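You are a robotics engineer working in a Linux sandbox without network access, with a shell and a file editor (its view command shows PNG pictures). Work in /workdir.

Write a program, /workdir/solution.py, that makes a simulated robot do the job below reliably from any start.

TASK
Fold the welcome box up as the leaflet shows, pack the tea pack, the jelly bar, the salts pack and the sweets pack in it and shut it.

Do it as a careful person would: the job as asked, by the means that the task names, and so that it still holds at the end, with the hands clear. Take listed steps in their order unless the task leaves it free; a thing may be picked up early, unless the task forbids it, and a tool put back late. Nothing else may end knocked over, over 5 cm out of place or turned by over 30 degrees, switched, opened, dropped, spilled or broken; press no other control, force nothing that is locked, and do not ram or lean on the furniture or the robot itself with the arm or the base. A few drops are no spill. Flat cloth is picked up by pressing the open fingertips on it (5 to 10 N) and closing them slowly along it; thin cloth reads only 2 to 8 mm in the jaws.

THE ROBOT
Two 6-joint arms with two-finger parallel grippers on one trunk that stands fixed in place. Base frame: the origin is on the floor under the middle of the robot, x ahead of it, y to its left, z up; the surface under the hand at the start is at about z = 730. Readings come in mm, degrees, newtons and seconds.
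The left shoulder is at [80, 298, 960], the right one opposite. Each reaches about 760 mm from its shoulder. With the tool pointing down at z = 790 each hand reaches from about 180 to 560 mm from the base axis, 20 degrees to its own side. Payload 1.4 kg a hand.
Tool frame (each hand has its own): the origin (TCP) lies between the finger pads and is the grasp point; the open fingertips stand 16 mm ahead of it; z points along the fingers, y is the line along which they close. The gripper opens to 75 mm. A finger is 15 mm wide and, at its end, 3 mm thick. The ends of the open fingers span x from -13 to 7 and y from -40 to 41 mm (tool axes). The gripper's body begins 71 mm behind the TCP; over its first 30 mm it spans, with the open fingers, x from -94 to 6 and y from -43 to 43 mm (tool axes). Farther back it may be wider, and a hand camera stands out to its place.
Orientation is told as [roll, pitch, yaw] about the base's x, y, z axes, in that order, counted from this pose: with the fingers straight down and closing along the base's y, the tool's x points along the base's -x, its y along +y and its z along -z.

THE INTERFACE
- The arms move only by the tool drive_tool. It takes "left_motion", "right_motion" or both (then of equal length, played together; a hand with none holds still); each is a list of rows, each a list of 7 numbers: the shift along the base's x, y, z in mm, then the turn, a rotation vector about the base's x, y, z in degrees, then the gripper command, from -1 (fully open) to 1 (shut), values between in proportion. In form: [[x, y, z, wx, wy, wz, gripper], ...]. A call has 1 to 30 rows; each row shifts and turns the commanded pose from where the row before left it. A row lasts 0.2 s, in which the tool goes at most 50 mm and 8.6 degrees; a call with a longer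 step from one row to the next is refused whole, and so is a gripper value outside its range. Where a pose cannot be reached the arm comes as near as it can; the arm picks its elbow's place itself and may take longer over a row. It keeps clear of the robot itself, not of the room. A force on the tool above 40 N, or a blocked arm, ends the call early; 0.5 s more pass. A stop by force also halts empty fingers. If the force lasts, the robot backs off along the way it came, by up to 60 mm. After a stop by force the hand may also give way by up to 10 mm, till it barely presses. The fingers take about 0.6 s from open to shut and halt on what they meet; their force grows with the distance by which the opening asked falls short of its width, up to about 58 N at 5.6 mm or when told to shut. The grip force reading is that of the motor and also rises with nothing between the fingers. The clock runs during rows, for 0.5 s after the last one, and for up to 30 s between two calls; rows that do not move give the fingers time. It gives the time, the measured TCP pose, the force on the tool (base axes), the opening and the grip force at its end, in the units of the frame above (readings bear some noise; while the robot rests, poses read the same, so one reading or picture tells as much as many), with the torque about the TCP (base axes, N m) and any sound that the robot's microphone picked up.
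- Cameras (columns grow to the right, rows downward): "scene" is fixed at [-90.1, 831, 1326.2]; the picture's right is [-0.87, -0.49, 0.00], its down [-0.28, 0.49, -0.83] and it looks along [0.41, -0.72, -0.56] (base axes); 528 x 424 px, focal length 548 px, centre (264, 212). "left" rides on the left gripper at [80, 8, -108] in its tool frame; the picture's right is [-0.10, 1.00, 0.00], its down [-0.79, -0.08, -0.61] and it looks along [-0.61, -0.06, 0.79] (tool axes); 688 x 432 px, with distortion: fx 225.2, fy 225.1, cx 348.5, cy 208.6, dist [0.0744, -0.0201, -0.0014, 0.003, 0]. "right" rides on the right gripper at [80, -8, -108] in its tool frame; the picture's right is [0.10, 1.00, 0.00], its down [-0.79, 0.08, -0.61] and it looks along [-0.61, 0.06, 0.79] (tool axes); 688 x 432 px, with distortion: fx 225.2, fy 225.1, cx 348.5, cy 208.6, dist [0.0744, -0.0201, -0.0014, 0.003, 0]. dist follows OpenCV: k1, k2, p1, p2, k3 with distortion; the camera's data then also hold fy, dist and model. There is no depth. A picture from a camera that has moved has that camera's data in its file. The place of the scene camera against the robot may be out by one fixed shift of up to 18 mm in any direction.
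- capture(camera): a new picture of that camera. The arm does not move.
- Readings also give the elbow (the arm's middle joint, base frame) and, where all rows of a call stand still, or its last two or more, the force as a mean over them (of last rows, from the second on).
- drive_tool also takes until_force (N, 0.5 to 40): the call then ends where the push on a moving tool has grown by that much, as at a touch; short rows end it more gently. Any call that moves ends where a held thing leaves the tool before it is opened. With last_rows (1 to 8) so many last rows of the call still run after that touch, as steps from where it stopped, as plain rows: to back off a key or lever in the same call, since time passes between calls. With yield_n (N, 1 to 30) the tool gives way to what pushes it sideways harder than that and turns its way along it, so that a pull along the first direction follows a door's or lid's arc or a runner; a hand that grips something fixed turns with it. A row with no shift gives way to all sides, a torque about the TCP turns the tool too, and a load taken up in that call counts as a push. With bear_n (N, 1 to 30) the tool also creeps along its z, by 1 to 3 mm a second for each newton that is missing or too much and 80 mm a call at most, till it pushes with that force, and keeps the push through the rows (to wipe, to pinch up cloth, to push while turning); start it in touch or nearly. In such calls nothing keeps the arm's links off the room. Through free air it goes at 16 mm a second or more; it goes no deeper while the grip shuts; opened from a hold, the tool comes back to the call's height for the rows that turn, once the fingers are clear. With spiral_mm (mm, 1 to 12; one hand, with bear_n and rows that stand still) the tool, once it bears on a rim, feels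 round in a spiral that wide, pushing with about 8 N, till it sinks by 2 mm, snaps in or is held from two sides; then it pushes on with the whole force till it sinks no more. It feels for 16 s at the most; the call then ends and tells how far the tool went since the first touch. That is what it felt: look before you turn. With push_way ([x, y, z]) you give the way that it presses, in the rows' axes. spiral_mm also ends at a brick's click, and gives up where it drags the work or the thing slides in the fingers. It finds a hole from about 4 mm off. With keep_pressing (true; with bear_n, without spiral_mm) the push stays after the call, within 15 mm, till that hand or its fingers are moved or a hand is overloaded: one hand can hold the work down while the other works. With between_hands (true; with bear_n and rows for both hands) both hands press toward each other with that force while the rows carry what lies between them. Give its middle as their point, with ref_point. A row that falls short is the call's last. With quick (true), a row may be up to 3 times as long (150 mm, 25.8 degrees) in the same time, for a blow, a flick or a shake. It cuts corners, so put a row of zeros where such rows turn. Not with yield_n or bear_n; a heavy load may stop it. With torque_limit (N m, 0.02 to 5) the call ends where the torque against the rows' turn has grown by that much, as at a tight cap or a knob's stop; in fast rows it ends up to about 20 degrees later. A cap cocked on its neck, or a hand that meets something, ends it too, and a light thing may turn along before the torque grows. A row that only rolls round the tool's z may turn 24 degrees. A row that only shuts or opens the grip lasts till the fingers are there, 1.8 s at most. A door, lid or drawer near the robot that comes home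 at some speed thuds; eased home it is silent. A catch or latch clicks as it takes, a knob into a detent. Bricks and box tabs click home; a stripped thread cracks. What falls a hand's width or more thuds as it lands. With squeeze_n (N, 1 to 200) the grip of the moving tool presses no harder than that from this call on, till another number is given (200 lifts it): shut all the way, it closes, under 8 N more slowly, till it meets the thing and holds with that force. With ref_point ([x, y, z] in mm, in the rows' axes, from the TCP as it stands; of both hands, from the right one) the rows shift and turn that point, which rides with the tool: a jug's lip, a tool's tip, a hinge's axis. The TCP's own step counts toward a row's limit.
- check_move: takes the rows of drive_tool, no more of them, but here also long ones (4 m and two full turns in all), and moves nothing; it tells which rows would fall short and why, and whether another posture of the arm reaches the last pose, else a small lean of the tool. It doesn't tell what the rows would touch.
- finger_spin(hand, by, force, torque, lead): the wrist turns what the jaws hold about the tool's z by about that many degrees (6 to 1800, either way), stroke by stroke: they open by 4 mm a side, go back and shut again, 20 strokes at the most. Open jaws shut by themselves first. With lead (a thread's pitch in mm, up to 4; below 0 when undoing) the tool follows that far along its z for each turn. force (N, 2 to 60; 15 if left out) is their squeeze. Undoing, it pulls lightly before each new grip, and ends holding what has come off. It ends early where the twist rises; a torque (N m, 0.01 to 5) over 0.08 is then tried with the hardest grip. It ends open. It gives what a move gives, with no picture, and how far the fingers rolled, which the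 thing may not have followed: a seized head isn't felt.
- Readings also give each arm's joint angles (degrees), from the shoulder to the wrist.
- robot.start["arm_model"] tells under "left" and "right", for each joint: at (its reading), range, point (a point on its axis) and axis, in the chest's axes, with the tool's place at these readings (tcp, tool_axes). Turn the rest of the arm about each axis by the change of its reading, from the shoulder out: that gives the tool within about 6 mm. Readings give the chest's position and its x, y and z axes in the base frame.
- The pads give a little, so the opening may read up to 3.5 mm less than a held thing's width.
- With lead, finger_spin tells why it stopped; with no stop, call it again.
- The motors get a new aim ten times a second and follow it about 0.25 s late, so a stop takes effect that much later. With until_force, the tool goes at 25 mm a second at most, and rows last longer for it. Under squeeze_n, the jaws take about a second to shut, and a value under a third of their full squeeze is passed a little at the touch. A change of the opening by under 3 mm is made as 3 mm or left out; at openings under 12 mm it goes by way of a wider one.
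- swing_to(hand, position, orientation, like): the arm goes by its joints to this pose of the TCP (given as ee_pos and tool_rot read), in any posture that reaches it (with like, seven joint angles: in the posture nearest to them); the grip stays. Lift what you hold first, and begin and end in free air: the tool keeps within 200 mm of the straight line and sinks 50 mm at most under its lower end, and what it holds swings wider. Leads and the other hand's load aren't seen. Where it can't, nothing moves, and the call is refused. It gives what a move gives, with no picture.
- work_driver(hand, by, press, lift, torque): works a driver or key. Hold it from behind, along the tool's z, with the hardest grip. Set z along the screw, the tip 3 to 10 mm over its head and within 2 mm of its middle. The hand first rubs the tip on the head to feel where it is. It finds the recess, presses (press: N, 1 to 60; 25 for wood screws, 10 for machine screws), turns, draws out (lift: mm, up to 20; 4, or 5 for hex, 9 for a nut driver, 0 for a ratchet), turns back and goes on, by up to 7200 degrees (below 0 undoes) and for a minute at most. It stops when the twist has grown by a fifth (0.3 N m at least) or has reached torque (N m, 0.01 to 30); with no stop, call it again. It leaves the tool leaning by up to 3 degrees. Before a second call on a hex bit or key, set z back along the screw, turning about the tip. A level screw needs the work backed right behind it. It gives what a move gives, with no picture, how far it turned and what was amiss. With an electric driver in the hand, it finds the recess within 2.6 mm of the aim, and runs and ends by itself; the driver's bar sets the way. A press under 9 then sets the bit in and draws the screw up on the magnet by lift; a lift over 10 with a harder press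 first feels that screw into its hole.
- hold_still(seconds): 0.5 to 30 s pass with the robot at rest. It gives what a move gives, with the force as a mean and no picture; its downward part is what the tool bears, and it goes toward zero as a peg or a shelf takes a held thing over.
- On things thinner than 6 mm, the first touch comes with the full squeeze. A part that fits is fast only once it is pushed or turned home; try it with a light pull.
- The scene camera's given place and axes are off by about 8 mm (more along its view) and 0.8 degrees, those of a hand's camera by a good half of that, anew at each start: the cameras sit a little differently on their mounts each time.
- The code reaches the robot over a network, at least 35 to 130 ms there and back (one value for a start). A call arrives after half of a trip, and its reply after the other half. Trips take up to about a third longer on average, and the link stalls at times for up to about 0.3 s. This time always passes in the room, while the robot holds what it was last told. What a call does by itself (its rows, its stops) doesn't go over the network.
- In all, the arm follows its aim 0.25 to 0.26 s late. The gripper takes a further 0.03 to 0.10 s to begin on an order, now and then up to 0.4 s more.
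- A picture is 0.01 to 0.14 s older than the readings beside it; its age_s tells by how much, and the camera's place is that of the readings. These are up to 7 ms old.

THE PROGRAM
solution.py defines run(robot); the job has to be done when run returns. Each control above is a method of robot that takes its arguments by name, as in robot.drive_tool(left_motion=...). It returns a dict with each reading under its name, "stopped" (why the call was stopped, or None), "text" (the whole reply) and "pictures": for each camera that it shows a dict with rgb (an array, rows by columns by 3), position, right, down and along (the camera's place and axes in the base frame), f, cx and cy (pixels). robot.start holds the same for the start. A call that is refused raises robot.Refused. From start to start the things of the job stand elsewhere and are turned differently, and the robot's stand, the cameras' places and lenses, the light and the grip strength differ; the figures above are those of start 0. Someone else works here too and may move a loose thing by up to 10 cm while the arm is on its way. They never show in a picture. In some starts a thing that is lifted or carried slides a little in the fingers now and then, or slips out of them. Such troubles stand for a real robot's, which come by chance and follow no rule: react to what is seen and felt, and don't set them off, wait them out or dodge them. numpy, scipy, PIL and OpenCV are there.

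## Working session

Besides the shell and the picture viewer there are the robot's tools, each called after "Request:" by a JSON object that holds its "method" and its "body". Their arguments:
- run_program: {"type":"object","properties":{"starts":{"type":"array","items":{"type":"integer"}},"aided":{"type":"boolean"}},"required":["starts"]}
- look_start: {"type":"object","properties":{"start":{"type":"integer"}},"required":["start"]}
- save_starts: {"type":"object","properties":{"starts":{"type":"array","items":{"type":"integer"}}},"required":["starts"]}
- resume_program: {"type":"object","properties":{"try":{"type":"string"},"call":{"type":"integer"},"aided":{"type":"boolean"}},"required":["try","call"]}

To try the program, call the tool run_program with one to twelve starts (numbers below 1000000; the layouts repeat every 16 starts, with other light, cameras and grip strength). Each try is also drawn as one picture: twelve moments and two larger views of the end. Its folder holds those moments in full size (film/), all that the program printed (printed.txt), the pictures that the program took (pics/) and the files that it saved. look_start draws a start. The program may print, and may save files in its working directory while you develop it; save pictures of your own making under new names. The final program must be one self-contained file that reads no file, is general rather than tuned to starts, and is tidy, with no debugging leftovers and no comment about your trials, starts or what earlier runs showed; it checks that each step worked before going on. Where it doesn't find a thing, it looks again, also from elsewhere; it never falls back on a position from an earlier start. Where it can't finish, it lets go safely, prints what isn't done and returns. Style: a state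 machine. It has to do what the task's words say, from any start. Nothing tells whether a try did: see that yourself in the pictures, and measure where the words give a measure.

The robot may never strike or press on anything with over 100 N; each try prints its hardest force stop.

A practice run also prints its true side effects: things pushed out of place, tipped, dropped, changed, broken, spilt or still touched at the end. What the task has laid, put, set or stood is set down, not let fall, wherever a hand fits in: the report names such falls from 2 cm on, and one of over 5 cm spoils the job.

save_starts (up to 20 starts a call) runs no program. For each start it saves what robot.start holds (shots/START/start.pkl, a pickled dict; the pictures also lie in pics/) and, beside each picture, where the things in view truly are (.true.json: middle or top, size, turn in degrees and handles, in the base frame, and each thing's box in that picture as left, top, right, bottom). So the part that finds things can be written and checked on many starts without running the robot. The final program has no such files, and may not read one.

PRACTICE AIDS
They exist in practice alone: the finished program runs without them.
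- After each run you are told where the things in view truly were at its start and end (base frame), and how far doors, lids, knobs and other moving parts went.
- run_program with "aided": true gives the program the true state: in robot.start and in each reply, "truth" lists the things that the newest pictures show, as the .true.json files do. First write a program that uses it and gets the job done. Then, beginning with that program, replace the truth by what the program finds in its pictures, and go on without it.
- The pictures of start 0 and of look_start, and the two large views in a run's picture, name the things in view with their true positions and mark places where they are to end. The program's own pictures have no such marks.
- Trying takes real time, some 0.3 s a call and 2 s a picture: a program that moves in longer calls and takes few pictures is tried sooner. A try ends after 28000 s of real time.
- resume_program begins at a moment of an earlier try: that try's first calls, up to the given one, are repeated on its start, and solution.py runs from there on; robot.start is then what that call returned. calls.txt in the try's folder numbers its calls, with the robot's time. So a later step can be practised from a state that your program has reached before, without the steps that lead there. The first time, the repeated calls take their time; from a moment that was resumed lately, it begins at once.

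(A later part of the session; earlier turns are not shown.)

```bash
cd /workdir && cat src/j_lid.py src/k_job.py
```

```text
# ----------------------------------------------------------------------------- wings, tuck and lid

LID_LENGTH = 109.6
LID_PLACE = vec(364, 0, -2)


def lid_axes(hands, lid):
    """Middle of the lid's crease, and the directions up the lid and away from its inner face."""
    back = hands.belief.angle("back")
    return (vec(BASE_X, 0, CARD / 2) + WALL * wall_axes(BACK, back)[0], *wall_axes(BACK, back + lid))


def roll_wings(hands, top=120, rest=65):
    """Pinch both wings and bend them in by turns, each hand holding the carton for the other."""
    crease, up, inward = lid_axes(hands, hands.belief.angle("lid"))
    first = {side: hands.belief.angle(("wing", side)) for side in SIDES}

    def pose(side, wing, width=0, back=0, press=0):
        along = Y * cosd(wing) + inward * sind(wing)
        z, x = -(up + along) * np.sqrt(0.5), (along - up) * np.sqrt(0.5)
        point = crease + 85 * Y + 78 * up + 30 * along - back * z
        return hands.at(side, point, np.array([x, np.cross(z, x), z]).T, width, 0, -press * Z, MID)

    hands.move({side: pose(side, first[side], 50, 65) for side in SIDES})
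    for side in SIDES:
        hands.look(side)
    hands.move({side: pose(side, first[side], 50) for side in SIDES}, speed=80)
    hands.move({side: [pose(side, first[side], width) for width in (25, 0)] for side in SIDES}, rest=1, squeeze_n=30)
    keys = [(first[LEFT], first[RIGHT]), (50, 50), (top, 50), (rest, rest), (rest - 10, top), (rest, rest)]
    for start, end in pairwise(keys):
        hands.move({side: [pose(side, wing, press=1) for wing in np.linspace(start[index], end[index], 5)[1:]]
                    for index, side in enumerate(SIDES)}, rest=3)
    hands.move({side: [pose(side, rest, 24), pose(side, rest, 24, 60)] for side in SIDES}, squeeze_n=200)
    for side in SIDES:
        hands.belief.expect(("wing", side), 62, 7)


def flatten_wings(hands, top):
    """From both sides at once, press the wings nearly flat against the lid, so that they spring back to square."""
    crease, up, inward = lid_axes(hands, hands.belief.angle("lid"))
    first, root = np.mean([hands.belief.angle(("wing", side)) for side in SIDES]), crease + 85 * Y + 56 * up

    def pose(side, wing, push=0, out=0):
        point = root + 36 * (Y * cosd(wing) + inward * sind(wing)) + 1.5 * (Y * sind(wing) - inward * cosd(wing))
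        width = root[0] - point[0] + np.interp(wing, (90, 130), (14, 1))
        return hands.at(side, point + out * Y, attitude(-90, 60), max(width, 0), -1, -push * sind(wing) * Y)

    hands.move({side: pose(side, first, 0, 70) for side in SIDES}, speed=140)
    for side in SIDES:
        hands.look(side)
    hands.move({side: pose(side, first, 0, 15) for side in SIDES}, speed=120)
    hands.move({side: [pose(side, wing, np.interp(wing, (first, 110), (1, 4))) for wing in np.linspace(first, top, 9)]
                for side in SIDES}, speed=60)
    hands.wait(2)
    hands.move({side: [pose(side, wing) for wing in np.linspace(top, 90, 4)] + [pose(side, 90, 0, 70)] for side in SIDES},
               speed=90)
    for side in SIDES:
        hands.belief.expect(("wing", side), 94, 7)


def on_tuck(hands, side, lid, tuck, roll, width=0, push=0, down=0, away=0):
    """The rear finger on the back of the tuck flap, pushing that flap and down the lid."""
    crease, up, _ = lid_axes(hands, lid)
    along, face = lid_axes(hands, lid + tuck)[1:]
    frame = attitude(-90, 30, -roll)
    point = crease + LID_LENGTH * up + 32 * along + 4 * Y - away * frame[:, 2] - CARD / 2 * face
    return hands.at(side, point, frame, width, int(width < 45), push * face - down * up)


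def astride(hands, side, lid, tuck, down=0, pull=0, radius=32, spare=0, above=0):
    """The fingers astride the tuck flap's crease: the front one on the flap, the rear one on the back of the lid."""
    crease, up, inward = lid_axes(hands, lid)
    along, face = lid_axes(hands, lid + tuck)[1:]
    ahead = np.clip(33 - lid, -22, 6)
    to_flap, to_lid = 180 - lid - tuck - ahead, lid + ahead
    width = radius * (sind(to_flap) + cosd(to_flap) * sind(to_lid) / cosd(to_lid)) + CARD + spare
    point = crease + LID_LENGTH * up + radius * along - CARD / 2 * face + above * Z
    return hands.at(side, point, attitude(-90, 25, ahead), min(width, OPEN), -1, pull * inward - down * up)


def on_lid(hands, side, lid, push=0, off=0, ahead=0, width=68):
    """The rear finger on the back of the lid."""
    crease, up, inward = lid_axes(hands, lid)
    return hands.at(side, crease + 68 * up - (1 + off) * inward, attitude(-90, 25, ahead), width, 1, push * inward)


def over_lid(hands, side):
    return hands.at(side, (-10, 150, 235), attitude(-90, 35), 50)


def fold_tuck(hands, side):
    """Pinch the upright tuck flap and bend it past square; it has to stay springy to hold the lid shut."""
    def pose(tuck, width=0, **more):
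        return on_tuck(hands, side, lid, tuck, tuck, width, **more)

    lid, first = hands.belief.angle("lid"), hands.belief.angle("tuck")
    hands.move({side: over_lid(hands, side)})
    hands.move({side: pose(first, 50, away=50)})
    hands.look(side)
    hands.move({side: pose(first, 50)}, speed=80)
    hands.move({side: pose(first)}, rest=2, squeeze_n=45)
    if hands.arms[side].width < 0.5:
        raise Interrupted("the tuck flap isn't in the fingers")
    hands.move({side: [pose(tuck, down=7) for tuck in np.linspace(first, 68, 7)]}, speed=80, spin=35)
    keys = (0, 78, 64, 8, 0, 6), (0, 90, 60, 13, 0, 5), (2, 104, 58, 20, 3.8), (4, 116, 55, 40, 4.3)
    hands.move({side: [on_tuck(hands, side, *key) for key in keys]}, speed=60, spin=25, rest=5, squeeze_n=200)
    hands.move({side: [on_tuck(hands, side, 0, tuck, 50, 40) for tuck in (95, 65)] + [on_tuck(hands, side, 0, 60, 45, 50, away=45)]},
               speed=100)
    hands.belief.expect("tuck", 64, 5)


def lead_tuck_in(hands, side, low=74):
    """Hold the tuck flap and the lid as one and lead the flap in behind the front wall; False if it doesn't go in."""
    def pose(lid, tuck, *forces, **more):
        return astride(hands, side, lid, tuck, *forces, **more)

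    first = max(hands.belief.angle("lid"), 0)
    hands.move({side: pose(first, 90, spare=18, above=55)})
    hands.look(side)
    if first < 25:
        hands.move({side: pose(first, 90, spare=13, above=24)}, speed=100)
        hands.move({side: [pose(first, 100, 1.4, spare=9), pose(first, 114, 2.7, spare=1)]}, speed=50)
    else:
        hands.move({side: pose(first, 70, spare=16, above=20)}, speed=100)
        hands.move({side: [pose(first - tuck / 15, tuck, (tuck - 70) / 16, spare=(116 - tuck) / 3)
                           for tuck in (75, 88, 101, 114)]}, speed=50, rest=1)
    for lids in np.split(np.linspace(first, low, 9)[1:], 4):
        hands.move({side: [pose(lid, 114, np.interp(lid, (10, 45), (2.3, 1.2)), 0.3 + lid / 80) for lid in lids]}, speed=60)
    hands.press_on(side, lid_axes(hands, low)[2], 3)
    hands.move({side: [on_lid(hands, side, low, 2.4, 0, -8, 50), on_lid(hands, side, 81, 3)]}, speed=50)
    return hands.miss(side)[2] < 8


def behind_carton(hands, side, off, z, y=0, press=0):
    return hands.at(side, (BASE_X + off, y, z), attitude(-90, 25), OPEN, -1, -press * Z)


def back_up(hands, side):
    """Stand a finger on the table right behind the carton, so that this can't slide away."""
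    hands.move({side: [behind_carton(hands, side, 0, 125, 190), behind_carton(hands, side, 22, 90)]})
    hands.look(side)
    hands.move({side: [behind_carton(hands, side, *key) for key in ((15, 20), (6, 8), (6, -8), (6, 0, 0, 9))]},
               speed=(100, 100, TOUCH_SPEED, 100))


def leave_back(hands, side):
    keys = (8, 5), (22, 90), (0, 125, 190)
    hands.move({side: [behind_carton(hands, side, *key) for key in keys]}, speed=120)


def press_lid(hands, side):
    hands.move({side: [on_lid(hands, side, 86, 5), on_lid(hands, side, 91, 18)]}, speed=60, rest=10)


def leave_lid(hands, side):
    goal = hands.here(side, hands.goal[side].anchor)
    hands.move({side: [goal, goal.shifted(25 * Z)]}, speed=70)
    hands.move({side: over_lid(hands, side)})


# ----------------------------------------------------------------------------- the job

class State(Enum):
    SURVEY = "finding the blank and the packs"
    CLEAR = "clearing the packs from around the blank"
    ALIGN = "sliding the blank into reach"
    BACK_WALL = "folding up the back wall"
    FRONT_WALL = "folding up the front wall"
    EARS = "folding in the ears"
    SIDE_WALLS = "folding up the side walls"
    LOCK = "locking the side walls"
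    PACK = "packing"
    WINGS = "folding the lid's wings"
    LID = "shutting the lid"
    DONE = "done"


SURVEY_VIEWS = ((400, 170, 200), 0), ((270, 340, 220), 0), ((450, 320, 190), -90), ((330, 150, 200), -90)
ANY_PLACE = list(product((340, 480), (-100, 40, 180), range(-180, 180, 30)))


class Job:
    """Each state looks at what is believed, does the next piece of its work, checks it and names the next state."""

    def __init__(self, robot):
        self.hands, self.packs = Hands(robot), all_packs()
        self.belief = self.hands.belief
        self.state, self.attempts = State.SURVEY, Counter()
        self.leaflet, self.flat_place = np.zeros((0, 2)), None
        self.locked, self.packed, self.doubled = [], [], False

    def run(self):
        try:
            while self.state is not State.DONE:
                self.step()
        except Trouble as trouble:
            self.withdraw()
            states = list(State)
            print(f"Gave up: {trouble}. Not done:", "; ".join(state.value for state in states[states.index(self.state):-1]))

    def step(self):
        try:
            self.state = getattr(self, self.state.name.lower())()
        except (Interrupted, self.hands.robot.Refused) as reason:
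            print(f"While {self.state.value}: {reason}")
            self.recover()

    def attempt(self, what, limit):
        self.attempts[what] += 1
        if self.attempts[what] > limit:
            raise Trouble(f"{self.state.value} didn't work")

    # -- looking

    def inspect(self, *creases):
        """With both hands clear, find the carton and these folds anew."""
        hands = self.hands
        for view in (parked, beside):
            hands.move({side: view(hands, side, 60) for side in SIDES})
            x, y, _, yaw = self.belief.place
            near = list(product(x + vec(-60, 0, 60), y + vec(-60, 0, 60), yaw + vec(-20, 0, 20)))
            if hands.review([hands.picture(side) for side in SIDES], creases, near):
                break
        else:
            if not hands.review(self.view_from(*SURVEY_VIEWS[1]), [*creases, "back", "front", "lid"], ANY_PLACE):
                raise Trouble("the carton can't be made out")
        park(hands, *SIDES)

    def gauge_lid(self):
        """The angle of the nearly shut lid; from low at its side, each camera sees its far edge against the table."""
        hands = self.hands
        hands.move({side: hands.at(side, (-45, 185, 32), attitude(-40), 60) for side in SIDES})
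        self.belief.expect("lid", 86, 4)
        self.belief.expect("tuck", 104, 0.5)
        for side in SIDES:
            hands.look(side)
        return self.angle("lid")

    def view_from(self, point, yaw):
        self.hands.move({side: Goal(point * vec(1, side, 1) + TABLE * Z, attitude(side * yaw), 0) for side in SIDES})
        return [self.hands.picture(side) for side in SIDES]

    def find_packs(self, packs):
        for view in SURVEY_VIEWS[1:]:
            if any(pack.place is None for pack in packs):
                pictures = self.view_from(*view)
                for pack in packs:
                    pack.spot(pictures)
        if any(pack.place is None for pack in packs):
            raise Trouble("a pack can't be found")

    def angle(self, crease):
        return self.belief.angle(crease)

    def others(self, pack):
        return [other for other in self.packs if other is not pack and other.place is not None]

    def is_near(self, target, shift, twist):
        x, y, _, yaw = self.belief.place
        return np.hypot(x - target[0], y - target[1]) < shift and abs(wrap(yaw - target[2])) < twist

    def bring_to(self, target, shift=18, twist=7):
        """Slide the part-folded carton to where the hands can work on it."""
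        hands = self.hands
        for _ in range(3):
            if self.is_near(target, shift, twist):
                break
            if len(self.locked) == 2:
                shove(hands, target)
            else:
                flat = [side for side in SIDES if self.angle(("outer", side)) < 10 > self.angle(("inner", side))]
                slide(hands, target, [spot for spot in SIDE_SPOTS if np.sign(spot[1]) in flat] + BASE_SPOTS)
            self.inspect()

    # -- going wrong

    def withdraw(self):
        """Set down what is carried, let go and bring both hands clear."""
        hands = self.hands
        for side in SIDES:
            for back in (25, 0):
                try:
                    width = hands.arms[side].width
                    if hands.laden(side) and self.state in (State.CLEAR, State.PACK):
                        goal = hands.here(side, PAD)
                        hands.move({side: goal.shifted((TABLE + PACK_HEIGHT / 2 - goal.point[2]) * Z)}, speed=60, rest=1)
                    width = 0 if width < 0.5 else min(OPEN, width + (10 if self.state is State.PACK else 60))
                    goal = hands.here(side).shifted(width=width)
                    hands.move({side: goal}, rest=1, squeeze_n=200)
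                    goal = goal.shifted(10 * Z - back * goal.frame[:, 2] + (25 - back) / 5 * X)
                    hands.move({side: [goal, goal.shifted(max(TABLE + 130 - goal.point[2], 10) * Z + side * 20 * Y)]}, speed=90)
                    break
                except (Interrupted, hands.robot.Refused):
                    continue

    def recover(self):
        self.attempt("recovery", 20)
        self.withdraw()
        self.count_clicks()
        try:
            if self.state in (State.SURVEY, State.CLEAR, State.ALIGN):
                self.state = State.SURVEY
            else:
                self.inspect(*self.loose_creases())
        except (Interrupted, self.hands.robot.Refused):
            self.recover()

    def loose_creases(self):
        """The folds that the present state may have changed."""
        def pairs(*names):
            return [(name, side) for name in names for side in SIDES]

        if self.state is State.BACK_WALL:
            return ["back", *pairs("back ear", "wing")]
        if self.state in (State.FRONT_WALL, State.EARS):
            return ["back", "front", *pairs("front ear", "back ear", "wing")]
        if self.state in (State.SIDE_WALLS, State.LOCK):
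            return ["back", "front", *(crease for crease in pairs("outer", "top", "inner") if crease[1] not in self.locked)]
        return ["lid", "tuck", *pairs("wing")]

    # -- the states

    def survey(self):
        self.attempt("survey", 8)
        found = False
        for pack in self.packs:
            pack.place, pack.doubt = None, np.inf
        for index, view in enumerate(SURVEY_VIEWS):
            if index > 1 and found and all(pack.doubt < 5 for pack in self.packs):
                break
            pictures = self.view_from(*view)
            self.belief.note_floor(pictures)
            if found:
                self.hands.review(pictures)
            else:
                self.belief.loosen(100, 90)
                found = self.hands.review(pictures, (), ANY_PLACE, needed=0.5)
            self.leaflet = np.vstack([self.leaflet, *map(leaflet_points, pictures)])
            for pack in self.packs:
                pack.spot(pictures, pack.doubt)
        if not found:
            return State.SURVEY
        near = self.leaflet[np.abs(self.leaflet[:, 1]) < 295]
        room = np.min(near[:, 0] - np.sqrt(295 ** 2 - near[:, 1] ** 2), initial=380)
        self.flat_place = vec(np.clip(room, 300, 358), 0, 4)
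        return State.CLEAR

    def swept(self):
        """Points of the table that the blank passes over, or where the hands work."""
        outline, start = np.vstack([EDGE_POINT[::3], *OUTLINES]), self.belief.place[[0, 1, 3]]
        shift, twist = self.flat_place[:2] - start[:2], wrap(self.flat_place[2] - start[2])
        shares = [(share, share * (abs(twist) <= 30)) for share in np.linspace(0, 1, 6)] + [(1, share) for share in np.linspace(0, 1, 12)]
        points = [(outline @ turn((start[2] + turned * twist) * Z).T)[:, :2] + start[:2] + shifted * shift for shifted, turned in shares]
        return np.vstack(points + [np.array(list(product(range(190, 531, 20), range(-250, 251, 20))))])

    def clear(self):
        self.find_packs(self.packs)
        blocked = self.swept()
        for pack in self.packs:
            if pack.distance(blocked) < 22:
                self.attempt(("clear", pack.name), 5)
                set_aside(self.hands, pack, self.others(pack), np.vstack([blocked, self.leaflet]))
                self.hands.room = TRUNK_ROOM
                return State.CLEAR
        return State.ALIGN

    def align(self):
        hands = self.hands
        if not self.is_near(self.flat_place, 16, 6):
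            self.attempt("align", 9)
            hands.move({side: hands.here(side).shifted(max(TABLE + 110 - hands.here(side).point[2], 0) * Z) for side in SIDES})
            slide(hands, self.flat_place, FLAT_SPOTS)
            x, y, _, yaw = self.belief.place
            near = list(product(x + vec(-50, 0, 50), y + vec(-50, 0, 50), yaw + vec(-30, 0, 30)))
            return State.ALIGN if hands.review(self.view_from((340, 170, 180), 0), (), near, 0.45) else State.SURVEY
        for point, frame in (((0, 130, 150), attitude()), ((0, 135, 70), attitude(-90, 0, 0, 15)), ((10, 95, 50), attitude(0, 25, 0, 20))):
            point += max(350 - self.belief.place[0], 0) * X
            hands.move({side: hands.at(side, point, frame, OPEN) for side in SIDES})
            for side in SIDES:
                hands.look(side)
        park(hands, *SIDES)
        return State.BACK_WALL

    def working_hand(self, what):
        return LEFT if self.attempts[what] in (3, 4) else RIGHT

    def back_wall(self):
        hands, wall = self.hands, self.angle("back")
        if wall > 66:
            return State.FRONT_WALL
        self.attempt("back wall", 5)
        side = self.working_hand("back wall")
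        if wall < 22:
            x = max(self.flat_place[0] - 30 * (1 - self.attempts["back wall"] % 2), 300)
            self.bring_to(vec(x, 0, -4 * side), 20, 10)
            lift_by_ear(hands, side, BACK, 44)
            wall, ear = 42, 33
        else:
            ear = self.angle(("back ear", side))
            pinch_ear(hands, side, BACK, wall, ear)
        bend_over(hands, side, BACK, wall, ear, vec(395, 0, -18 * side), vec(393, 0, 16))
        self.inspect("back", ("back ear", side), ("wing", side))
        return State.BACK_WALL

    def front_wall(self):
        hands, wall = self.hands, self.angle("front")
        if wall > 68:
            return State.EARS
        self.attempt("front wall", 6)
        side = RIGHT
        if wall < 30:
            self.bring_to(vec(394, 0, 18), 18, 6)
            tip_up_front(hands, side)
        else:
            self.bring_to(vec(408, 0, -3), 22, 9)
            wall, ear = wall + 8, self.angle(("front ear", side))
            pinch_ear(hands, side, FRONT, wall, ear)
            bend_over(hands, side, FRONT, wall, ear, vec(365, 0, -12), vec(355, 0, 4))
        self.inspect("front", "back", ("front ear", side))
        return State.FRONT_WALL

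    def ears(self):
        hands = self.hands
        for side in (RIGHT, LEFT):
            ends = [end for end in (BACK, FRONT) if self.angle((EAR_NAME[end], side)) < 62]
            if ends:
                self.attempt(("ears", side), 4)
                self.bring_to(HOME)
                hold_down(hands, -side)
                hands.look(side)
                for end in ends:
                    fold_ear(hands, side, end)
                park(hands, side)
                let_go(hands, -side)
                self.inspect("back", "front", *((name, side) for name in EAR_NAME.values()))
                return State.EARS
        return State.SIDE_WALLS

    def side_walls(self):
        hands = self.hands
        for side in (LEFT, RIGHT):
            if self.angle(("outer", side)) < 22:
                self.attempt(("side wall", side), 4)
                self.bring_to(HOME, 22, 9)
                hold_down(hands, -side, out=4)
                raise_side(hands, side)
                park(hands, side)
                let_go(hands, -side)
                self.inspect(("outer", side), "back", "front")
                return State.SIDE_WALLS
        return State.LOCK

    def lock(self):
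        hands = self.hands
        if len(self.locked) == 2:
            return State.PACK
        side = self.side_to_lock
        self.bring_to(HOME + 6 * X, 25, 11)
        self.attempt(("lock", side), 6)
        if self.angle(("outer", side)) > 80 and self.doubled:
            grip_side_wall(hands, side, 30, 14)
            stroke_down(hands, side, 16, 23, 30)
        else:
            self.hold_for_locking(-side)
            if self.angle(("outer", side)) < 22:
                raise_side(hands, side)
            hands.clicks = 0
            self.doubled = roll_side(hands, side) and pinch_flat(hands, side)
            if self.doubled:
                for crease, angle in (("outer", 90), ("top", 84), ("inner", 96)):
                    self.belief.expect((crease, side), angle, 3)
                stroke_down(hands, side, 12, 18, 24)
            release_pinch(hands, -side)
        self.count_clicks()
        release_pinch(hands, side)
        self.inspect(*self.loose_creases())
        return State.LOCK

    @property
    def side_to_lock(self):
        return LEFT if self.locked else RIGHT

    def hold_for_locking(self, side):
        """The ears are low enough to be covered only while the front and back walls stand upright."""
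        hands = self.hands
        if self.locked:
            clamp_side_wall(hands, side)
            hands.look(-side)
            return
        if self.angle("front") > 77 and self.angle("back") > 72:
            stand_back(hands, side)
        else:
            stand_front(hands, -side)
            stand_back(hands, side)
            release_front(hands, -side)
        true_up_back(hands, side)

    def count_clicks(self):
        """A side wall is locked once both of its tabs have clicked."""
        if self.state is State.LOCK and self.hands.clicks >= 2:
            for crease in ("outer", "top", "inner", "front ear", "back ear"):
                self.belief.expect((crease, self.side_to_lock), 90, 1)
            self.locked.append(self.side_to_lock)
            self.hands.clicks, self.doubled = 0, False

    def pack(self):
        hands = self.hands
        if len(self.packed) == len(self.packs):
            return State.WINGS
        pack = self.packs[len(self.packed)]
        if pack.place is None and lies_inside(hands, pack):
            self.packed.append(pack)
            park(hands, pack.side)
            return State.PACK
        self.attempt(("pack", pack.name), 7)
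        if not self.packed:
            self.bring_to(LID_PLACE, 20, 8)
        if pack.place is None:
            park(hands, *SIDES)
            self.find_packs([pack])
            park(hands, *SIDES)
        grip = pick(hands, pack, self.others(pack), [STOW_PITCH])
        if grip is None:
            set_aside(hands, pack, self.others(pack), np.vstack([self.belief.place[:2], self.leaflet]))
        else:
            stow(hands, pack, grip)
        return State.PACK

    def wings(self):
        hands, wings = self.hands, [("wing", side) for side in SIDES]
        least = min(map(self.angle, wings))
        if least > 87 and self.angle("tuck") > 52:
            return State.LID
        self.attempt("wings", 8)
        self.bring_to(LID_PLACE, 26, 10)
        if least < 40:
            roll_wings(hands)
        elif least <= 87:
            flatten_wings(hands, 164 + 2 * max(self.attempts["wings"] - 2, 0))
        else:
            fold_tuck(hands, RIGHT)
        self.inspect("lid", "tuck", *wings)
        return State.WINGS

    def lid(self):
        hands, side, lid = self.hands, RIGHT, self.angle("lid")
        if lid > 68 and self.gauge_lid() > 86.5:
            return State.DONE
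        self.attempt("lid", 6)
        if lid > 68:
            hands.move({side: [over_lid(hands, side), on_lid(hands, side, self.angle("lid"), off=25)]})
            tucked = True
        else:
            self.bring_to(LID_PLACE, 26, 10)
            if lid >= 25:
                back_up(hands, -side)
            hands.move({side: over_lid(hands, side)})
            tucked = lead_tuck_in(hands, side)
        if tucked:
            press_lid(hands, side)
        leave_lid(hands, side)
        if 25 <= lid <= 68:
            leave_back(hands, -side)
        self.belief.expect("lid", 88 if tucked else 45, 6)
        self.belief.expect("tuck", 92 if tucked else 64, 6)
        self.inspect("lid", "tuck")
        return State.LID


def run(robot):
    Job(robot).run()
```

```bash
cd /workdir && cat w/aid.py w/z.sh w/ed.py w/lk.sh w/f.sh w/rl.py; ls; ls tries 2>/dev/null | tail -5
```

```text
"""dev wrapper: logging, truth, checkpoints"""
import sys; sys.path.insert(0,'/workdir/w')
from lib import *
import builtins,re,traceback
def short(n):
    w=n.replace('welcome box ','').split(); return ''.join(x[0] for x in w).upper() if len(w)>1 or w[0]!='lid' else 'LID'
def fm(v): return '('+' '.join(f'{round(x)}' for x in v)+')'
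def cname(n):
    return {'front':'FW','back':'BW','lid':'LID','tuck':'TF'}[n] if isinstance(n,str) else 'LR'[n[1]<0]+{'front ear':'FE','back ear':'BE','wing':'LW','outer':'OW','top':'WT','inner':'IW'}[n[0]]
class Spy:
    def __init__(s,robot):
        s.r=robot; s.start=robot.start; s.Refused=robot.Refused; s.n=0; s.T={}; s.now=[]; s.t=0; s.note(robot.start)
    def note(s,r):
        s.t=r.get('time_s',s.t)
        if r.get('truth'):
            s.now=r['truth']
            for t in r['truth']: s.T[t['name']]=t
    def __getattr__(s,k):
        f=getattr(s.r,k)
        def g(**kw):
            try: r=f(**kw)
            finally: s.n+=1
            s.note(r); s.last=r; return r
        return g
    def A(s,T=None): return {short(t['name']):t['now'] for t in (s.now if T is None else T) if 'now' in t}
    def ang(s):
        b=s.T.get('welcome box')
        if not b: return ''
        return f"B{fm(np.array(b['centre'])-(0,0,731))}{wrap(b['yaw']+90):.0f}"+(f"/{b['tilt']}" if b['tilt'] else '')+' '+' '.join(f"{k}={v:.0f}" for k,v in sorted(s.A().items()) if abs(v)>2.5)
def where():
    f=sys._getframe(2)
    while f.f_code.co_filename.endswith(('d_motion.py','aid.py')) or f.f_code.co_name[0]=='<': f=f.f_back
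    return f'{f.f_code.co_name}:{f.f_lineno}'
_drive,_look,_picture,_review,_step,_spot,_inspect=Hands.drive,Hands.look,Hands.picture,Hands.review,Job.step,Pack.spot,Job.inspect
CFG=dict(until=None,job=None,strict=0)
def drive(s,rows,opt):
    goals=dict(s.goal); c=s.clicks
    nt=s.note; first=[]
    def note(r):
        nt(r)
        if not first:
            first.append(r); first.append(' | '.join(f"{NAME[h][0]}{fm(s.point(h))} e{fm(s.miss(h))} F{fm(s.arms[h].force)}"+(f" w{s.arms[h].width:.1f}" if 0.5<s.arms[h].width<74 else '') for h in rows)+' '+s.robot.ang())
        return r
    s.note=note
    try: ok=_drive(s,rows,opt)
    finally: del s.note
    r=first[0]
    print(' ',s.robot.n,where(),first[1],r.get('heard',''))
    if not ok: print('!!',s.robot.n,where(),(r['stopped'] or '')[:70],*(fm(r[NAME[h]+'_contact_force']) for h in SIDES),' '.join(l[l.find('row'):][:130] for l in r['text'].split('\n') if 'out of reach' in l))
    return ok
def picture(s,side):
    p=_picture(s,side); n=p.n=s.robot.n; p.truth=s.robot.now
    pickle.dump(dict(side=side,state=dump(s),truth=s.robot.now,where=where(),data={k:v for k,v in s.robot.last['pictures'][NAME[side]].items()}),open(f'p{n:03d}.pkl','wb'))
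    return p
def perr(s):
    t=s.robot.T.get('welcome box'); b=s.belief
    return fm(np.r_[b.place[:2]-t['centre'][:2],wrap(b.place[3]-t['yaw']-90)]) if t else ''
def look(s,side):
    p0=s.here(side).point; p=_look(s,side); b=s.belief
    cv2.imwrite(f'o{p.n:03d}.jpg',overlay(b,p,f'{p.n} {NAME[side]}')[...,::-1]); A=s.robot.A()
    print(' ',p.n,where(),'look',NAME[side][0],'d',fm(s.here(side).point-p0),'err',perr(s),' '.join(f'{cname(n)}~{b.angle(n):.0f}/{A[cname(n)]:.0f}' for n in CREASES if cname(n) in A and abs(b.angle(n)-A[cname(n)])>4))
    return p
def review(s,pictures,creases=(),places=None,needed=.3):
    pickle.dump(dict(state=dump(s),pics=[p.n for p in pictures],creases=creases,places=places,needed=needed),open(f'r{pictures[0].n:03d}.pkl','wb'))
    ok=_review(s,pictures,creases,places,needed); b=s.belief; A={}
    for p in pictures: cv2.imwrite(f'o{p.n:03d}.jpg',overlay(b,p,f'{p.n} {NAME[p.side]}')[...,::-1]); A.update(s.robot.A(p.truth))
    print('=',pictures[0].n,'review',f'{b.agreement:.2f}','' if ok else 'LOST','err',perr(s),' '.join(f"{cname(n)}~{b.angle(n):.0f}/{A.get(cname(n),np.nan):.0f}" for n in CREASES if n in creases and max(abs(b.angle(n)),abs(A.get(cname(n),0)))>3 or abs(b.angle(n)-A.get(cname(n),b.angle(n)))>6))
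    return ok
def spot(s,pictures,*a):
    ok=_spot(s,pictures,*a); t=CFG['job'].hands.robot.T.get(s.name)
    if ok or not a: print('  spot',s.name[:3],*((fm(s.place),f'{s.doubt:.1f}','err',fm(np.r_[s.place[:2]-t['centre'][:2],wrap(s.place[2]-t['yaw'],180)]) if t else '') if ok else ['none']))
    return ok
def step(s):
    r=s.hands.robot; CFG['job']=s
    pickle.dump(dict(job=dumpjob(s),n=r.n,t=r.t,T=r.T),open(f'mark_{r.n}.pkl','wb')); n=r.n; st=s.state
    if CFG['until'] and s.state.name==CFG['until']: s.state=State.DONE; return
    if CFG['strict'] and s.attempts['recovery']>=CFG['strict']: s.state=State.DONE; return
    _step(s)
    if r.n>n: print('#',st.name,f'{n}-{r.n} t={r.t:.0f}',r.ang())
Hands.drive,Hands.look,Hands.picture,Hands.review,Job.step,Pack.spot=drive,look,picture,review,step,spot
def dump(s): return pickle.dumps({k:v for k,v in s.__dict__.items() if k not in('robot','reply','note')})
def undump(robot,blob):
    s=Hands.__new__(Hands); s.__dict__.update(pickle.loads(blob)); s.robot=robot; return s
def dumpjob(j): return dump(j.hands),pickle.dumps({k:v for k,v in j.__dict__.items() if k not in('hands','belief')})
def resume(robot,run,n):
    m=pickle.load(open(glob.glob(f'/workdir/runs/{run}*/mark_{n}.pkl')[0],'rb')); robot.n=m['n']; robot.T={**m['T'],**robot.T}
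    j=Job(robot); j.hands=undump(robot,m['job'][0]); j.belief=j.hands.belief; j.__dict__.update(pickle.loads(m['job'][1])); fresh(j); CFG['job']=j; return j
def main(f):
    def run(robot):
        o=open('out.txt','w',buffering=1); p=builtins.print
        builtins.print=lambda *a,**k: p(*a,**{**k,'file':o})
        try: f(Spy(robot))
        except Exception: print('EXC',traceback.format_exc())
        builtins.print=p
    return run
def auto(robot,runs='*'):
    """fresh job, or the checkpoint whose time matches the resumed moment"""
    t=robot.start['time_s']
    if t<1: return Job(robot)
    best=None
    for f in glob.glob(f'/workdir/runs/{runs}*/mark_*.pkl'):
        m=pickle.load(open(f,'rb'))
        d=abs(m['t']-t)
        if d<40:
            a=pickle.loads(m['job'][0])['arms']; d=d*.2+sum(np.abs(a[s].joints-np.array(robot.start[NAME[s]+'_joint angles'])[JOINTS]).sum() for s in SIDES)
            if best is None or d<best[0]: best=(d,f,m)
    print('resume',best[:2]); m=best[2]; robot.n=m['n']; robot.T={**m['T'],**robot.T}
    j=Job(robot); j.hands=undump(robot,m['job'][0]); j.belief=j.hands.belief; j.__dict__.update(pickle.loads(m['job'][1])); fresh(j); CFG['job']=j; return j

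def fresh(j):
    old={p.name:p for p in j.packs}; j.packs=all_packs()
    for p in j.packs: p.place,p.doubt=old[p.name].place,old[p.name].doubt
    j.packed=[p for p in j.packs if p.name in [q.name for q in j.packed]]
    h=Hands(j.hands.robot)
    for k,v in h.__dict__.items(): j.hands.__dict__.setdefault(k,v)
    for k,v in Job(j.hands.robot).__dict__.items(): j.__dict__.setdefault(k,v)
#!/bin/bash
# z.sh run [starts]: compact trouble summary
for f in $(ls -v /workdir/runs/$1*/out.txt); do s=$(basename $(dirname $f)); s=${s#*start}; [ -n "$2" ] && [[ " $2 " != *" $s "* ]] && continue
python3 - $f $s <<'P'
import re,sys
out=[];ev=[];last=None
for l in open(sys.argv[1]):
    if l.startswith('#'):
        _,st,span=l.split()[:3]; a,b=span.split('-'); st=st[:4]
        if ev or st!=last: out.append(f"{st}@{a}"+(f"[{'; '.join(ev)}]" if ev else ''))
        elif out: out[-1]+='+'
        last=None if ev else st; ev=[]
    elif l.startswith('!!'):
        w=l.split(); ev.append(f"{w[1]} {w[2]} "+('slip' if 'left the' in l else 'FORCE' if 'force' in l else 'body' if 'body' in l else re.sub(r'.*row \d+: ','',l.strip())[:34]))
    elif l.startswith('While') and 'stopped in' not in l and 'out of reach' not in l: ev.append(l.split(': ')[1].strip()[4:24])
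    elif l.startswith(('Gave','EXC')): out.append(l.strip()[:60])
    elif 'LOST' in l: ev.append('LOST'+l.split()[1])
print(sys.argv[2]+':',' '.join(out))
P
done
import re
def sub(f,a,b,n=1):
    p='/workdir/src/'+[x for x in __import__('os').listdir('/workdir/src') if x.startswith(f+'_')][0]; s=open(p).read()
    assert s.count(a)>=1,('missing',f,a[:60]); assert n==0 or s.count(a)==n,('count',f,a[:60],s.count(a)); open(p,'w').write(s.replace(a,b))
def func(f,name,new):
    """replace a def (top level or method) by new text"""
    p='/workdir/src/'+[x for x in __import__('os').listdir('/workdir/src') if x.startswith(f+'_')][0]; L=open(p).read().split('\n')
    i=[k for k,l in enumerate(L) if re.match(r'\s{0,4}def '+name+r'\(',l)]; assert len(i)==1,(name,i); i=i[0]; ind=len(L[i])-len(L[i].lstrip()); j=i+1
    while j<len(L) and (not L[j].strip() or len(L[j])-len(L[j].lstrip())>ind): j+=1
    if new:
        while not L[j-1].strip(): j-=1
    open(p,'w').write('\n'.join(L[:i]+(new.strip('\n').split('\n') if new else [])+L[j:]))
#!/bin/bash
# lk.sh run_start a b : lock details
N=${N:-70} bash /workdir/w/f.sh $1 $2 $3 ${C:-120} 'LLW|RLW|LID|TF|'${4:-XX} | grep -vE 'park|inspec|releas|withdr' | sed -E 's/ B\(([0-9]+) (-?[0-9]+) (-?[0-9]+)\)(-?[0-9]+)/ \1,\2,\4/; s/ F\(/(/g; s/ ([a-z_]{6}):/ \1/'
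#!/bin/bash
# f.sh run a b [cols] [strip]: log lines of calls a..b, at most 45
awk -v a=$2 -v b=$3 '/^  spot/ && on {print} /^(  |!! |= )[0-9]/ {n=($1=="!!"||$1=="=")?$2:$1; on=(n>=a && n<=b); if(on) print}' /workdir/runs/$1*/out.txt | sed -E "s/ ($5)=-?[0-9]+//g; s/ +$//; s/^  //; s/ ([a-z_]{6})[a-z_]*:/ \1:/; s/ e\([^)]*\)/$([ -n "$E" ] && echo '&')/g" | cut -c1-${4:-150} | head -${N:-45}; echo
import re,sys,glob
for run in sys.argv[1:]:
  for f in sorted(glob.glob(f'/workdir/runs/{run}*/out.txt'),key=lambda s:int(re.search(r'start(\d+)',s)[1])):
    L=open(f).read().split('\n'); i=0; hold=''
    B=lambda l:(lambda m:[int(m[k]) for k in (1,2,4)])(re.search(r'B\((-?\d+) (-?\d+) (-?\d+)\)(-?\d+)',l))
    A=lambda l,k:(re.search(r' '+k+r'=(-?\d+)',l) or [0,'-'])[1]
    while i<len(L):
        l=L[i]
        if re.match(r'  \d+ (stand_back|clamp_side_wall|stand_front|hold_\w+)',l) and ' look' not in l: hold=l.split()[1][:7]+' '+re.search(r'[lr]\([^)]*\)',l)[0]+re.search(r'F\([^)]*\)',l)[0][1:]
        if re.match(r'  \d+ roll_side',l):
            R=[]
            while i<len(L) and not L[i].startswith('#'):
                R.append(L[i]); i+=1
            r=[x for x in R if re.match(r'  \d+ roll_side',x)]; s='R' if ' r(' in r[0] else 'L'; k=r[3:] if len(r)>12 else r
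            b0=B(r[0]); b=B(k[min(3,len(k)-1)]); p=[x for x in R if re.match(r'  \d+ pinch_flat',x)] or r[-1:]
            print(f.split('/')[-2][:3],f.split('start')[1][:2].strip('/'),r[0].split()[0],s,hold,'d',*[x-y for x,y in zip(b,b0)],'T',*[A(x,s+'WT') for x in k[:7]],'>',A(p[-1],s+'WT'),A(p[-1],s+'IW'),'FW',next((A(x,'FW') for x in R if A(x,'FW')!='-'),'-'),'clk' if any('click, click' in x for x in R) else 'c1' if any('click' in x for x in R) else '---')
        i+=1
pics
runs
shots
solution.py
src
src_090
src_093
src_old
start0
w
```

```bash
cd /workdir && cat src/e_things.py src/i_packing.py
```

```text
# ----------------------------------------------------------------------------- the packs and the leaflet

PACK_HEIGHT = 17.0
COMPASS = np.array([(cosd(angle), sind(angle)) for angle in range(0, 360, 15)])


def patches(mask):
    solid = ndimage.binary_closing(ndimage.binary_opening(mask, np.ones((2, 2))), np.ones((5, 5)))
    labels, count = ndimage.label(solid)
    areas = np.bincount(labels.ravel())
    return [labels == label for label in range(1, count + 1) if 70 < areas[label] < 30000]


class Pack:
    """A pack: its look, its side and layer in the carton, and where it was last seen (x, y, yaw)."""

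    def __init__(self, name, size, hues, saturation, side, layer):
        self.name, self.size, self.hues, self.saturation = name, vec(*size), hues, saturation
        self.side, self.layer = side, layer
        self.place, self.doubt = None, np.inf

    def corners(self, place, heights=(0,)):
        return np.array([turn(place[2] * Z) @ vec(*(self.size / 2 * signs), TABLE + z) + vec(*place[:2], 0)
                         for z in heights for signs in product(SIDES, SIDES)])

    def distance(self, points):
        """Level distance of the nearest of these points from the pack."""
        local = (np.array(points)[:, :2] - self.place[:2]) @ turn(self.place[2] * Z)[:2, :2]
        return np.linalg.norm(np.maximum(np.abs(local) - self.size / 2, 0), axis=1).min()

    def mask(self, picture, pale=False):
        """The pixels of the pack's colour; pale takes in those next to them that glare has washed out."""
        hue, saturation, value = np.moveaxis(cv2.cvtColor(picture.rgb / 255, cv2.COLOR_RGB2HSV), -1, 0)
        tinted = (hue > self.hues[0]) & (hue < self.hues[1])
        strong = tinted & (saturation > self.saturation) & (saturation * value > 0.06)
        if not pale:
            return strong
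        weak = tinted & (saturation > self.saturation / 2) & (saturation * value > 0.045)
        return ndimage.binary_propagation(strong, mask=weak)

    def blobs(self, picture, pale):
        """The patches of the pack's colour, whole and their bright tops, each with the heights of its corners."""
        mask, value = self.mask(picture, pale), picture.rgb.max(axis=-1)
        for whole in patches(mask):
            top = whole & mask & (value > 0.72 * np.percentile(value[whole], 60))
            for patch, heights in [(whole, (0, PACK_HEIGHT))] + [(patch, (PACK_HEIGHT,)) for patch in patches(top)]:
                yield np.argwhere(patch)[:, ::-1], heights

    def find(self, picture, pale=False):
        """Fit the pack's shape to the patches of its colour; returns its place and the doubt about it in mm."""
        best = None, np.inf
        for pixels, heights in self.blobs(picture, pale):
            middle = picture.on_level(pixels.mean(axis=0), TABLE + PACK_HEIGHT)[0]
            if not (130 < middle[0] < 760 and abs(middle[1]) < 660):
                continue
            extent, scale = (pixels @ COMPASS.T).max(axis=0) + 0.5, np.linalg.norm(picture.slopes(middle)[:, :2], -2)
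            for yaw in (0, 60, 120):
                fit = least_squares(lambda place: (picture.project(self.corners(place, heights)) @ COMPASS.T).max(axis=0) - extent,
                                    vec(*middle[:2], yaw), diff_step=1e-4, max_nfev=12)
                doubt = (np.sqrt(np.mean(fit.fun ** 2)) + 0.5) / scale
                if doubt < min(best[1], 9):
                    best = fit.x, doubt
        if best[1] > 3 and not pale:
            return min(best, self.find(picture, pale=True), key=lambda found: found[1])
        return best

    def spot(self, pictures, doubt_limit=np.inf):
        """Look for the pack anew in these pictures; False if none shows it well enough."""
        place, doubt = min((self.find(picture) for picture in pictures), key=lambda found: found[1])
        if doubt < doubt_limit:
            before = 0 if self.place is None else self.place[2]
            self.place, self.doubt = vec(*place[:2], before + wrap(place[2] - before, 180)), doubt
        return doubt < doubt_limit


def all_packs():
    """In the order of packing."""
    return [Pack("tea pack", (68, 42), (80, 135), 0.2, LEFT, 0),
            Pack("jelly bar", (72, 30), (295, 352), 0.2, LEFT, 1),
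            Pack("salts pack", (62, 40), (188, 225), 0.22, RIGHT, 0),
            Pack("sweets pack", (56, 36), (45, 66), 0.3, RIGHT, 1)]


def leaflet_points(picture):
    """Points of the table that the white leaflet stands on or hides."""
    top, bottom = picture.rgb.max(axis=-1), picture.rgb.min(axis=-1)
    white = cv2.morphologyEx(((bottom > 115) & (bottom > 0.83 * top)).astype(np.uint8), cv2.MORPH_OPEN, np.ones((3, 3)))
    labels = ndimage.label(white)[0]
    large = white * (np.bincount(labels.ravel())[labels] > 250)
    pixels = np.argwhere(large[::2, ::2])[:, ::-1] * 2
    points = picture.on_level(np.vstack([pixels, (0, 0)]), TABLE)[:-1, :2]
    return np.unique(np.round(points[(points[:, 0] > 450) & (points[:, 0] < 850) & (np.abs(points[:, 1]) < 520)] / 8) * 8, axis=0)


# ----------------------------------------------------------------------------- packing

CARRY_HEIGHT, RIM_HEIGHT = 24, 77
STOW_PITCH = 33     # with less, the hand's body meets the lid


class Grip:
    """How the jaws sit on a pack: along its length or across it, turned by twist against it."""

    def __init__(self, pack, lengthwise, twist, pitch):
        self.side, self.lengthwise, self.twist, self.pitch = pack.side, lengthwise, twist, pitch
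        self.span = pack.size[0 if lengthwise else 1]
        self.opening = min(OPEN, self.span + 24)

    def pose(self, place, lift, width=0):
        point = vec(*place[:2], TABLE + PACK_HEIGHT / 2 + lift)
        return Goal(point, attitude(place[2] + self.twist, self.pitch), width, PAD)

    def fingertips(self, place):
        goal = self.pose(place, 0)
        return [goal.tcp + goal.frame @ vec(x, side * (self.opening / 2 + 4), 14) for x in (-14, 7) for side in SIDES]

    def check(self, hands):
        if not -7 < hands.arms[self.side].width - self.span < 4:
            raise Interrupted("the pack isn't in the fingers")


def choose_grip(hands, pack, others, pitches):
    """A grip with one of these pitches that the arm can take where the pack lies."""
    outward = np.degrees(np.arctan2(pack.place[1] - pack.side * 298, pack.place[0] - 80))
    for lengthwise, pitch in product((False, True) if pack.size[0] < OPEN - 12 else (False,), pitches):
        first = wrap(pack.place[2] + 90 * lengthwise - outward, 180) + outward
        for yaw in (first, first - 180 * np.sign(first - outward)):
            grip = Grip(pack, lengthwise, yaw - pack.place[2], pitch)
            room = all(other.distance(grip.fingertips(pack.place)) > 7 for other in others)
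            if room and abs(yaw) < 125 and hands.reaches(pack.side, *(grip.pose(pack.place, z) for z in (70, 47, 24, 0))):
                return grip
    return None


def hover(hands, pack, goal):
    """Go above a pack and look at it; True if it lies where it was thought to."""
    side, thought = pack.side, pack.place.copy()
    hands.move({side: goal})
    if not pack.spot([hands.look(side)]):
        pack.place = None
        raise Interrupted("a pack isn't where it was")
    return np.linalg.norm(pack.place[:2] - thought[:2]) < 22 and abs(pack.place[2] - thought[2]) < 12


def pick(hands, pack, others, pitches):
    """Take a pack; returns the grip, or None if there is none to be had."""
    side = pack.side
    for _ in range(4):
        grip = choose_grip(hands, pack, others, pitches)
        if grip is None:
            return None
        if hover(hands, pack, grip.pose(pack.place, 70, grip.opening)):
            break
    hands.move({side: grip.pose(pack.place, 24, grip.opening)}, speed=120)
    hands.settle(side, (grip.opening - grip.span) / 3)
    hands.move({side: grip.pose(pack.place, 0, grip.opening)}, speed=TOUCH_SPEED)
    if hands.miss(side)[2] > 8:
        raise Interrupted("a finger has come down on a pack")
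    hands.move({side: grip.pose(pack.place, 0)}, rest=3, squeeze_n=14)
    grip.check(hands)
    hands.move({side: grip.pose(pack.place, CARRY_HEIGHT)}, speed=100)
    grip.check(hands)
    return grip


def draw_nearer(hands, pack):
    """Press on a pack that can't be gripped where it lies, and slide it toward the middle of the hand's reach."""
    side = pack.side
    way = vec(400, side * 340, 0) - vec(*pack.place[:2], 0)
    way *= min(1, 100 / np.linalg.norm(way))
    outward = np.degrees(np.arctan2(pack.place[1] - side * 298, pack.place[0] - 80))
    frame = attitude(outward, np.interp(pack.place[0], (280, 560), (0, 45)))

    def pose(lift, share=0, push=(0, 0, 0)):
        return Goal(vec(*pack.place[:2], TABLE + PACK_HEIGHT + lift) + share * way, frame, 16, push=push)

    hover(hands, pack, pose(60, 0.15))
    hands.move({side: [pose(20), pose(0), pose(0, 0, -3 * Z)]}, speed=80)
    hands.move({side: pose(0, 1, 1.2 * way / np.linalg.norm(way) - 3 * Z)}, speed=70, rest=1)
    hands.move({side: [pose(0, 1), pose(70, 1)]}, speed=120)
    pack.place[:2] += way[:2]
    pack.spot([hands.look(side)])


def set_aside(hands, pack, others, blocked):
    """Put a pack on a free spot at its side of the carton, turned to suit the grip for stowing it."""
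    side, grip = pack.side, pick(hands, pack, others, (25, 12, 36, 0, 45))
    if grip is None:
        return draw_nearer(hands, pack)
    spots = sorted(product(range(360, 481, 20), side * np.arange(330, 491, 20)),
                   key=lambda spot: np.linalg.norm(spot - pack.place[:2]) + abs(spot[1]))
    spots = [spot for spot in spots if cdist([spot], blocked).min() > 70 and all(other.distance([spot]) > 62 for other in others)]
    place = vec(*spots[0], -grip.twist) if spots else pack.place
    hands.move({side: [grip.pose((pack.place + place) / 2, CARRY_HEIGHT), grip.pose(place, CARRY_HEIGHT)]})
    grip.check(hands)
    hands.move({side: grip.pose(place, -1)}, speed=TOUCH_SPEED, rest=1)
    hands.move({side: grip.pose(place, 0, grip.opening)}, rest=1, squeeze_n=200)
    hands.move({side: grip.pose(place, 75, grip.opening)}, speed=140)
    pack.place = place


def over_berth(hands, pack, lift, width=0, x=2, y=38):
    return hands.at(pack.side, (x, y, CARD + PACK_HEIGHT / 2 + lift), attitude(0, STOW_PITCH), width, anchor=PAD)


def stow(hands, pack, grip):
    """Carry a pack into the carton and set it down."""
    side, floor, y = pack.side, pack.layer * PACK_HEIGHT, min(38, 63 - grip.span / 2)
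    pack.place = None
    hands.move({side: over_berth(hands, pack, CARRY_HEIGHT, x=-10, y=200)})
    hands.look(side)
    grip.check(hands)
    hands.move({side: [over_berth(hands, pack, RIM_HEIGHT, x=-10, y=170), over_berth(hands, pack, RIM_HEIGHT, x=-4, y=y)]})
    hands.move({side: [over_berth(hands, pack, lift, y=y) for lift in (50, floor + 12)]}, speed=100)
    hands.move({side: over_berth(hands, pack, floor - 1, y=y)}, speed=TOUCH_SPEED, rest=1)
    width = hands.arms[side].width + 8
    hands.move({side: hands.here(side, PAD).shifted(width=width)}, rest=2, squeeze_n=200)
    hands.move({side: [hands.goal[side].shifted(lift * Z) for lift in (30, 100 - floor)]}, speed=100)


def lies_inside(hands, pack):
    """Look down into the carton for the pack's colour."""
    hands.move({pack.side: over_berth(hands, pack, 125, 60, x=0)})
    picture = hands.look(pack.side)
    pixels = np.vstack([np.argwhere(ndimage.binary_opening(pack.mask(picture, pale=True)))[:, ::-1], (0, 0)])
    spots = hands.local(LEFT, picture.on_level(pixels, TABLE + PACK_HEIGHT * (pack.layer + 1)))
    return np.sum(np.all(np.abs(spots[:, :2]) < (BASE_X, BASE_Y - 5), axis=1)) > 150
```

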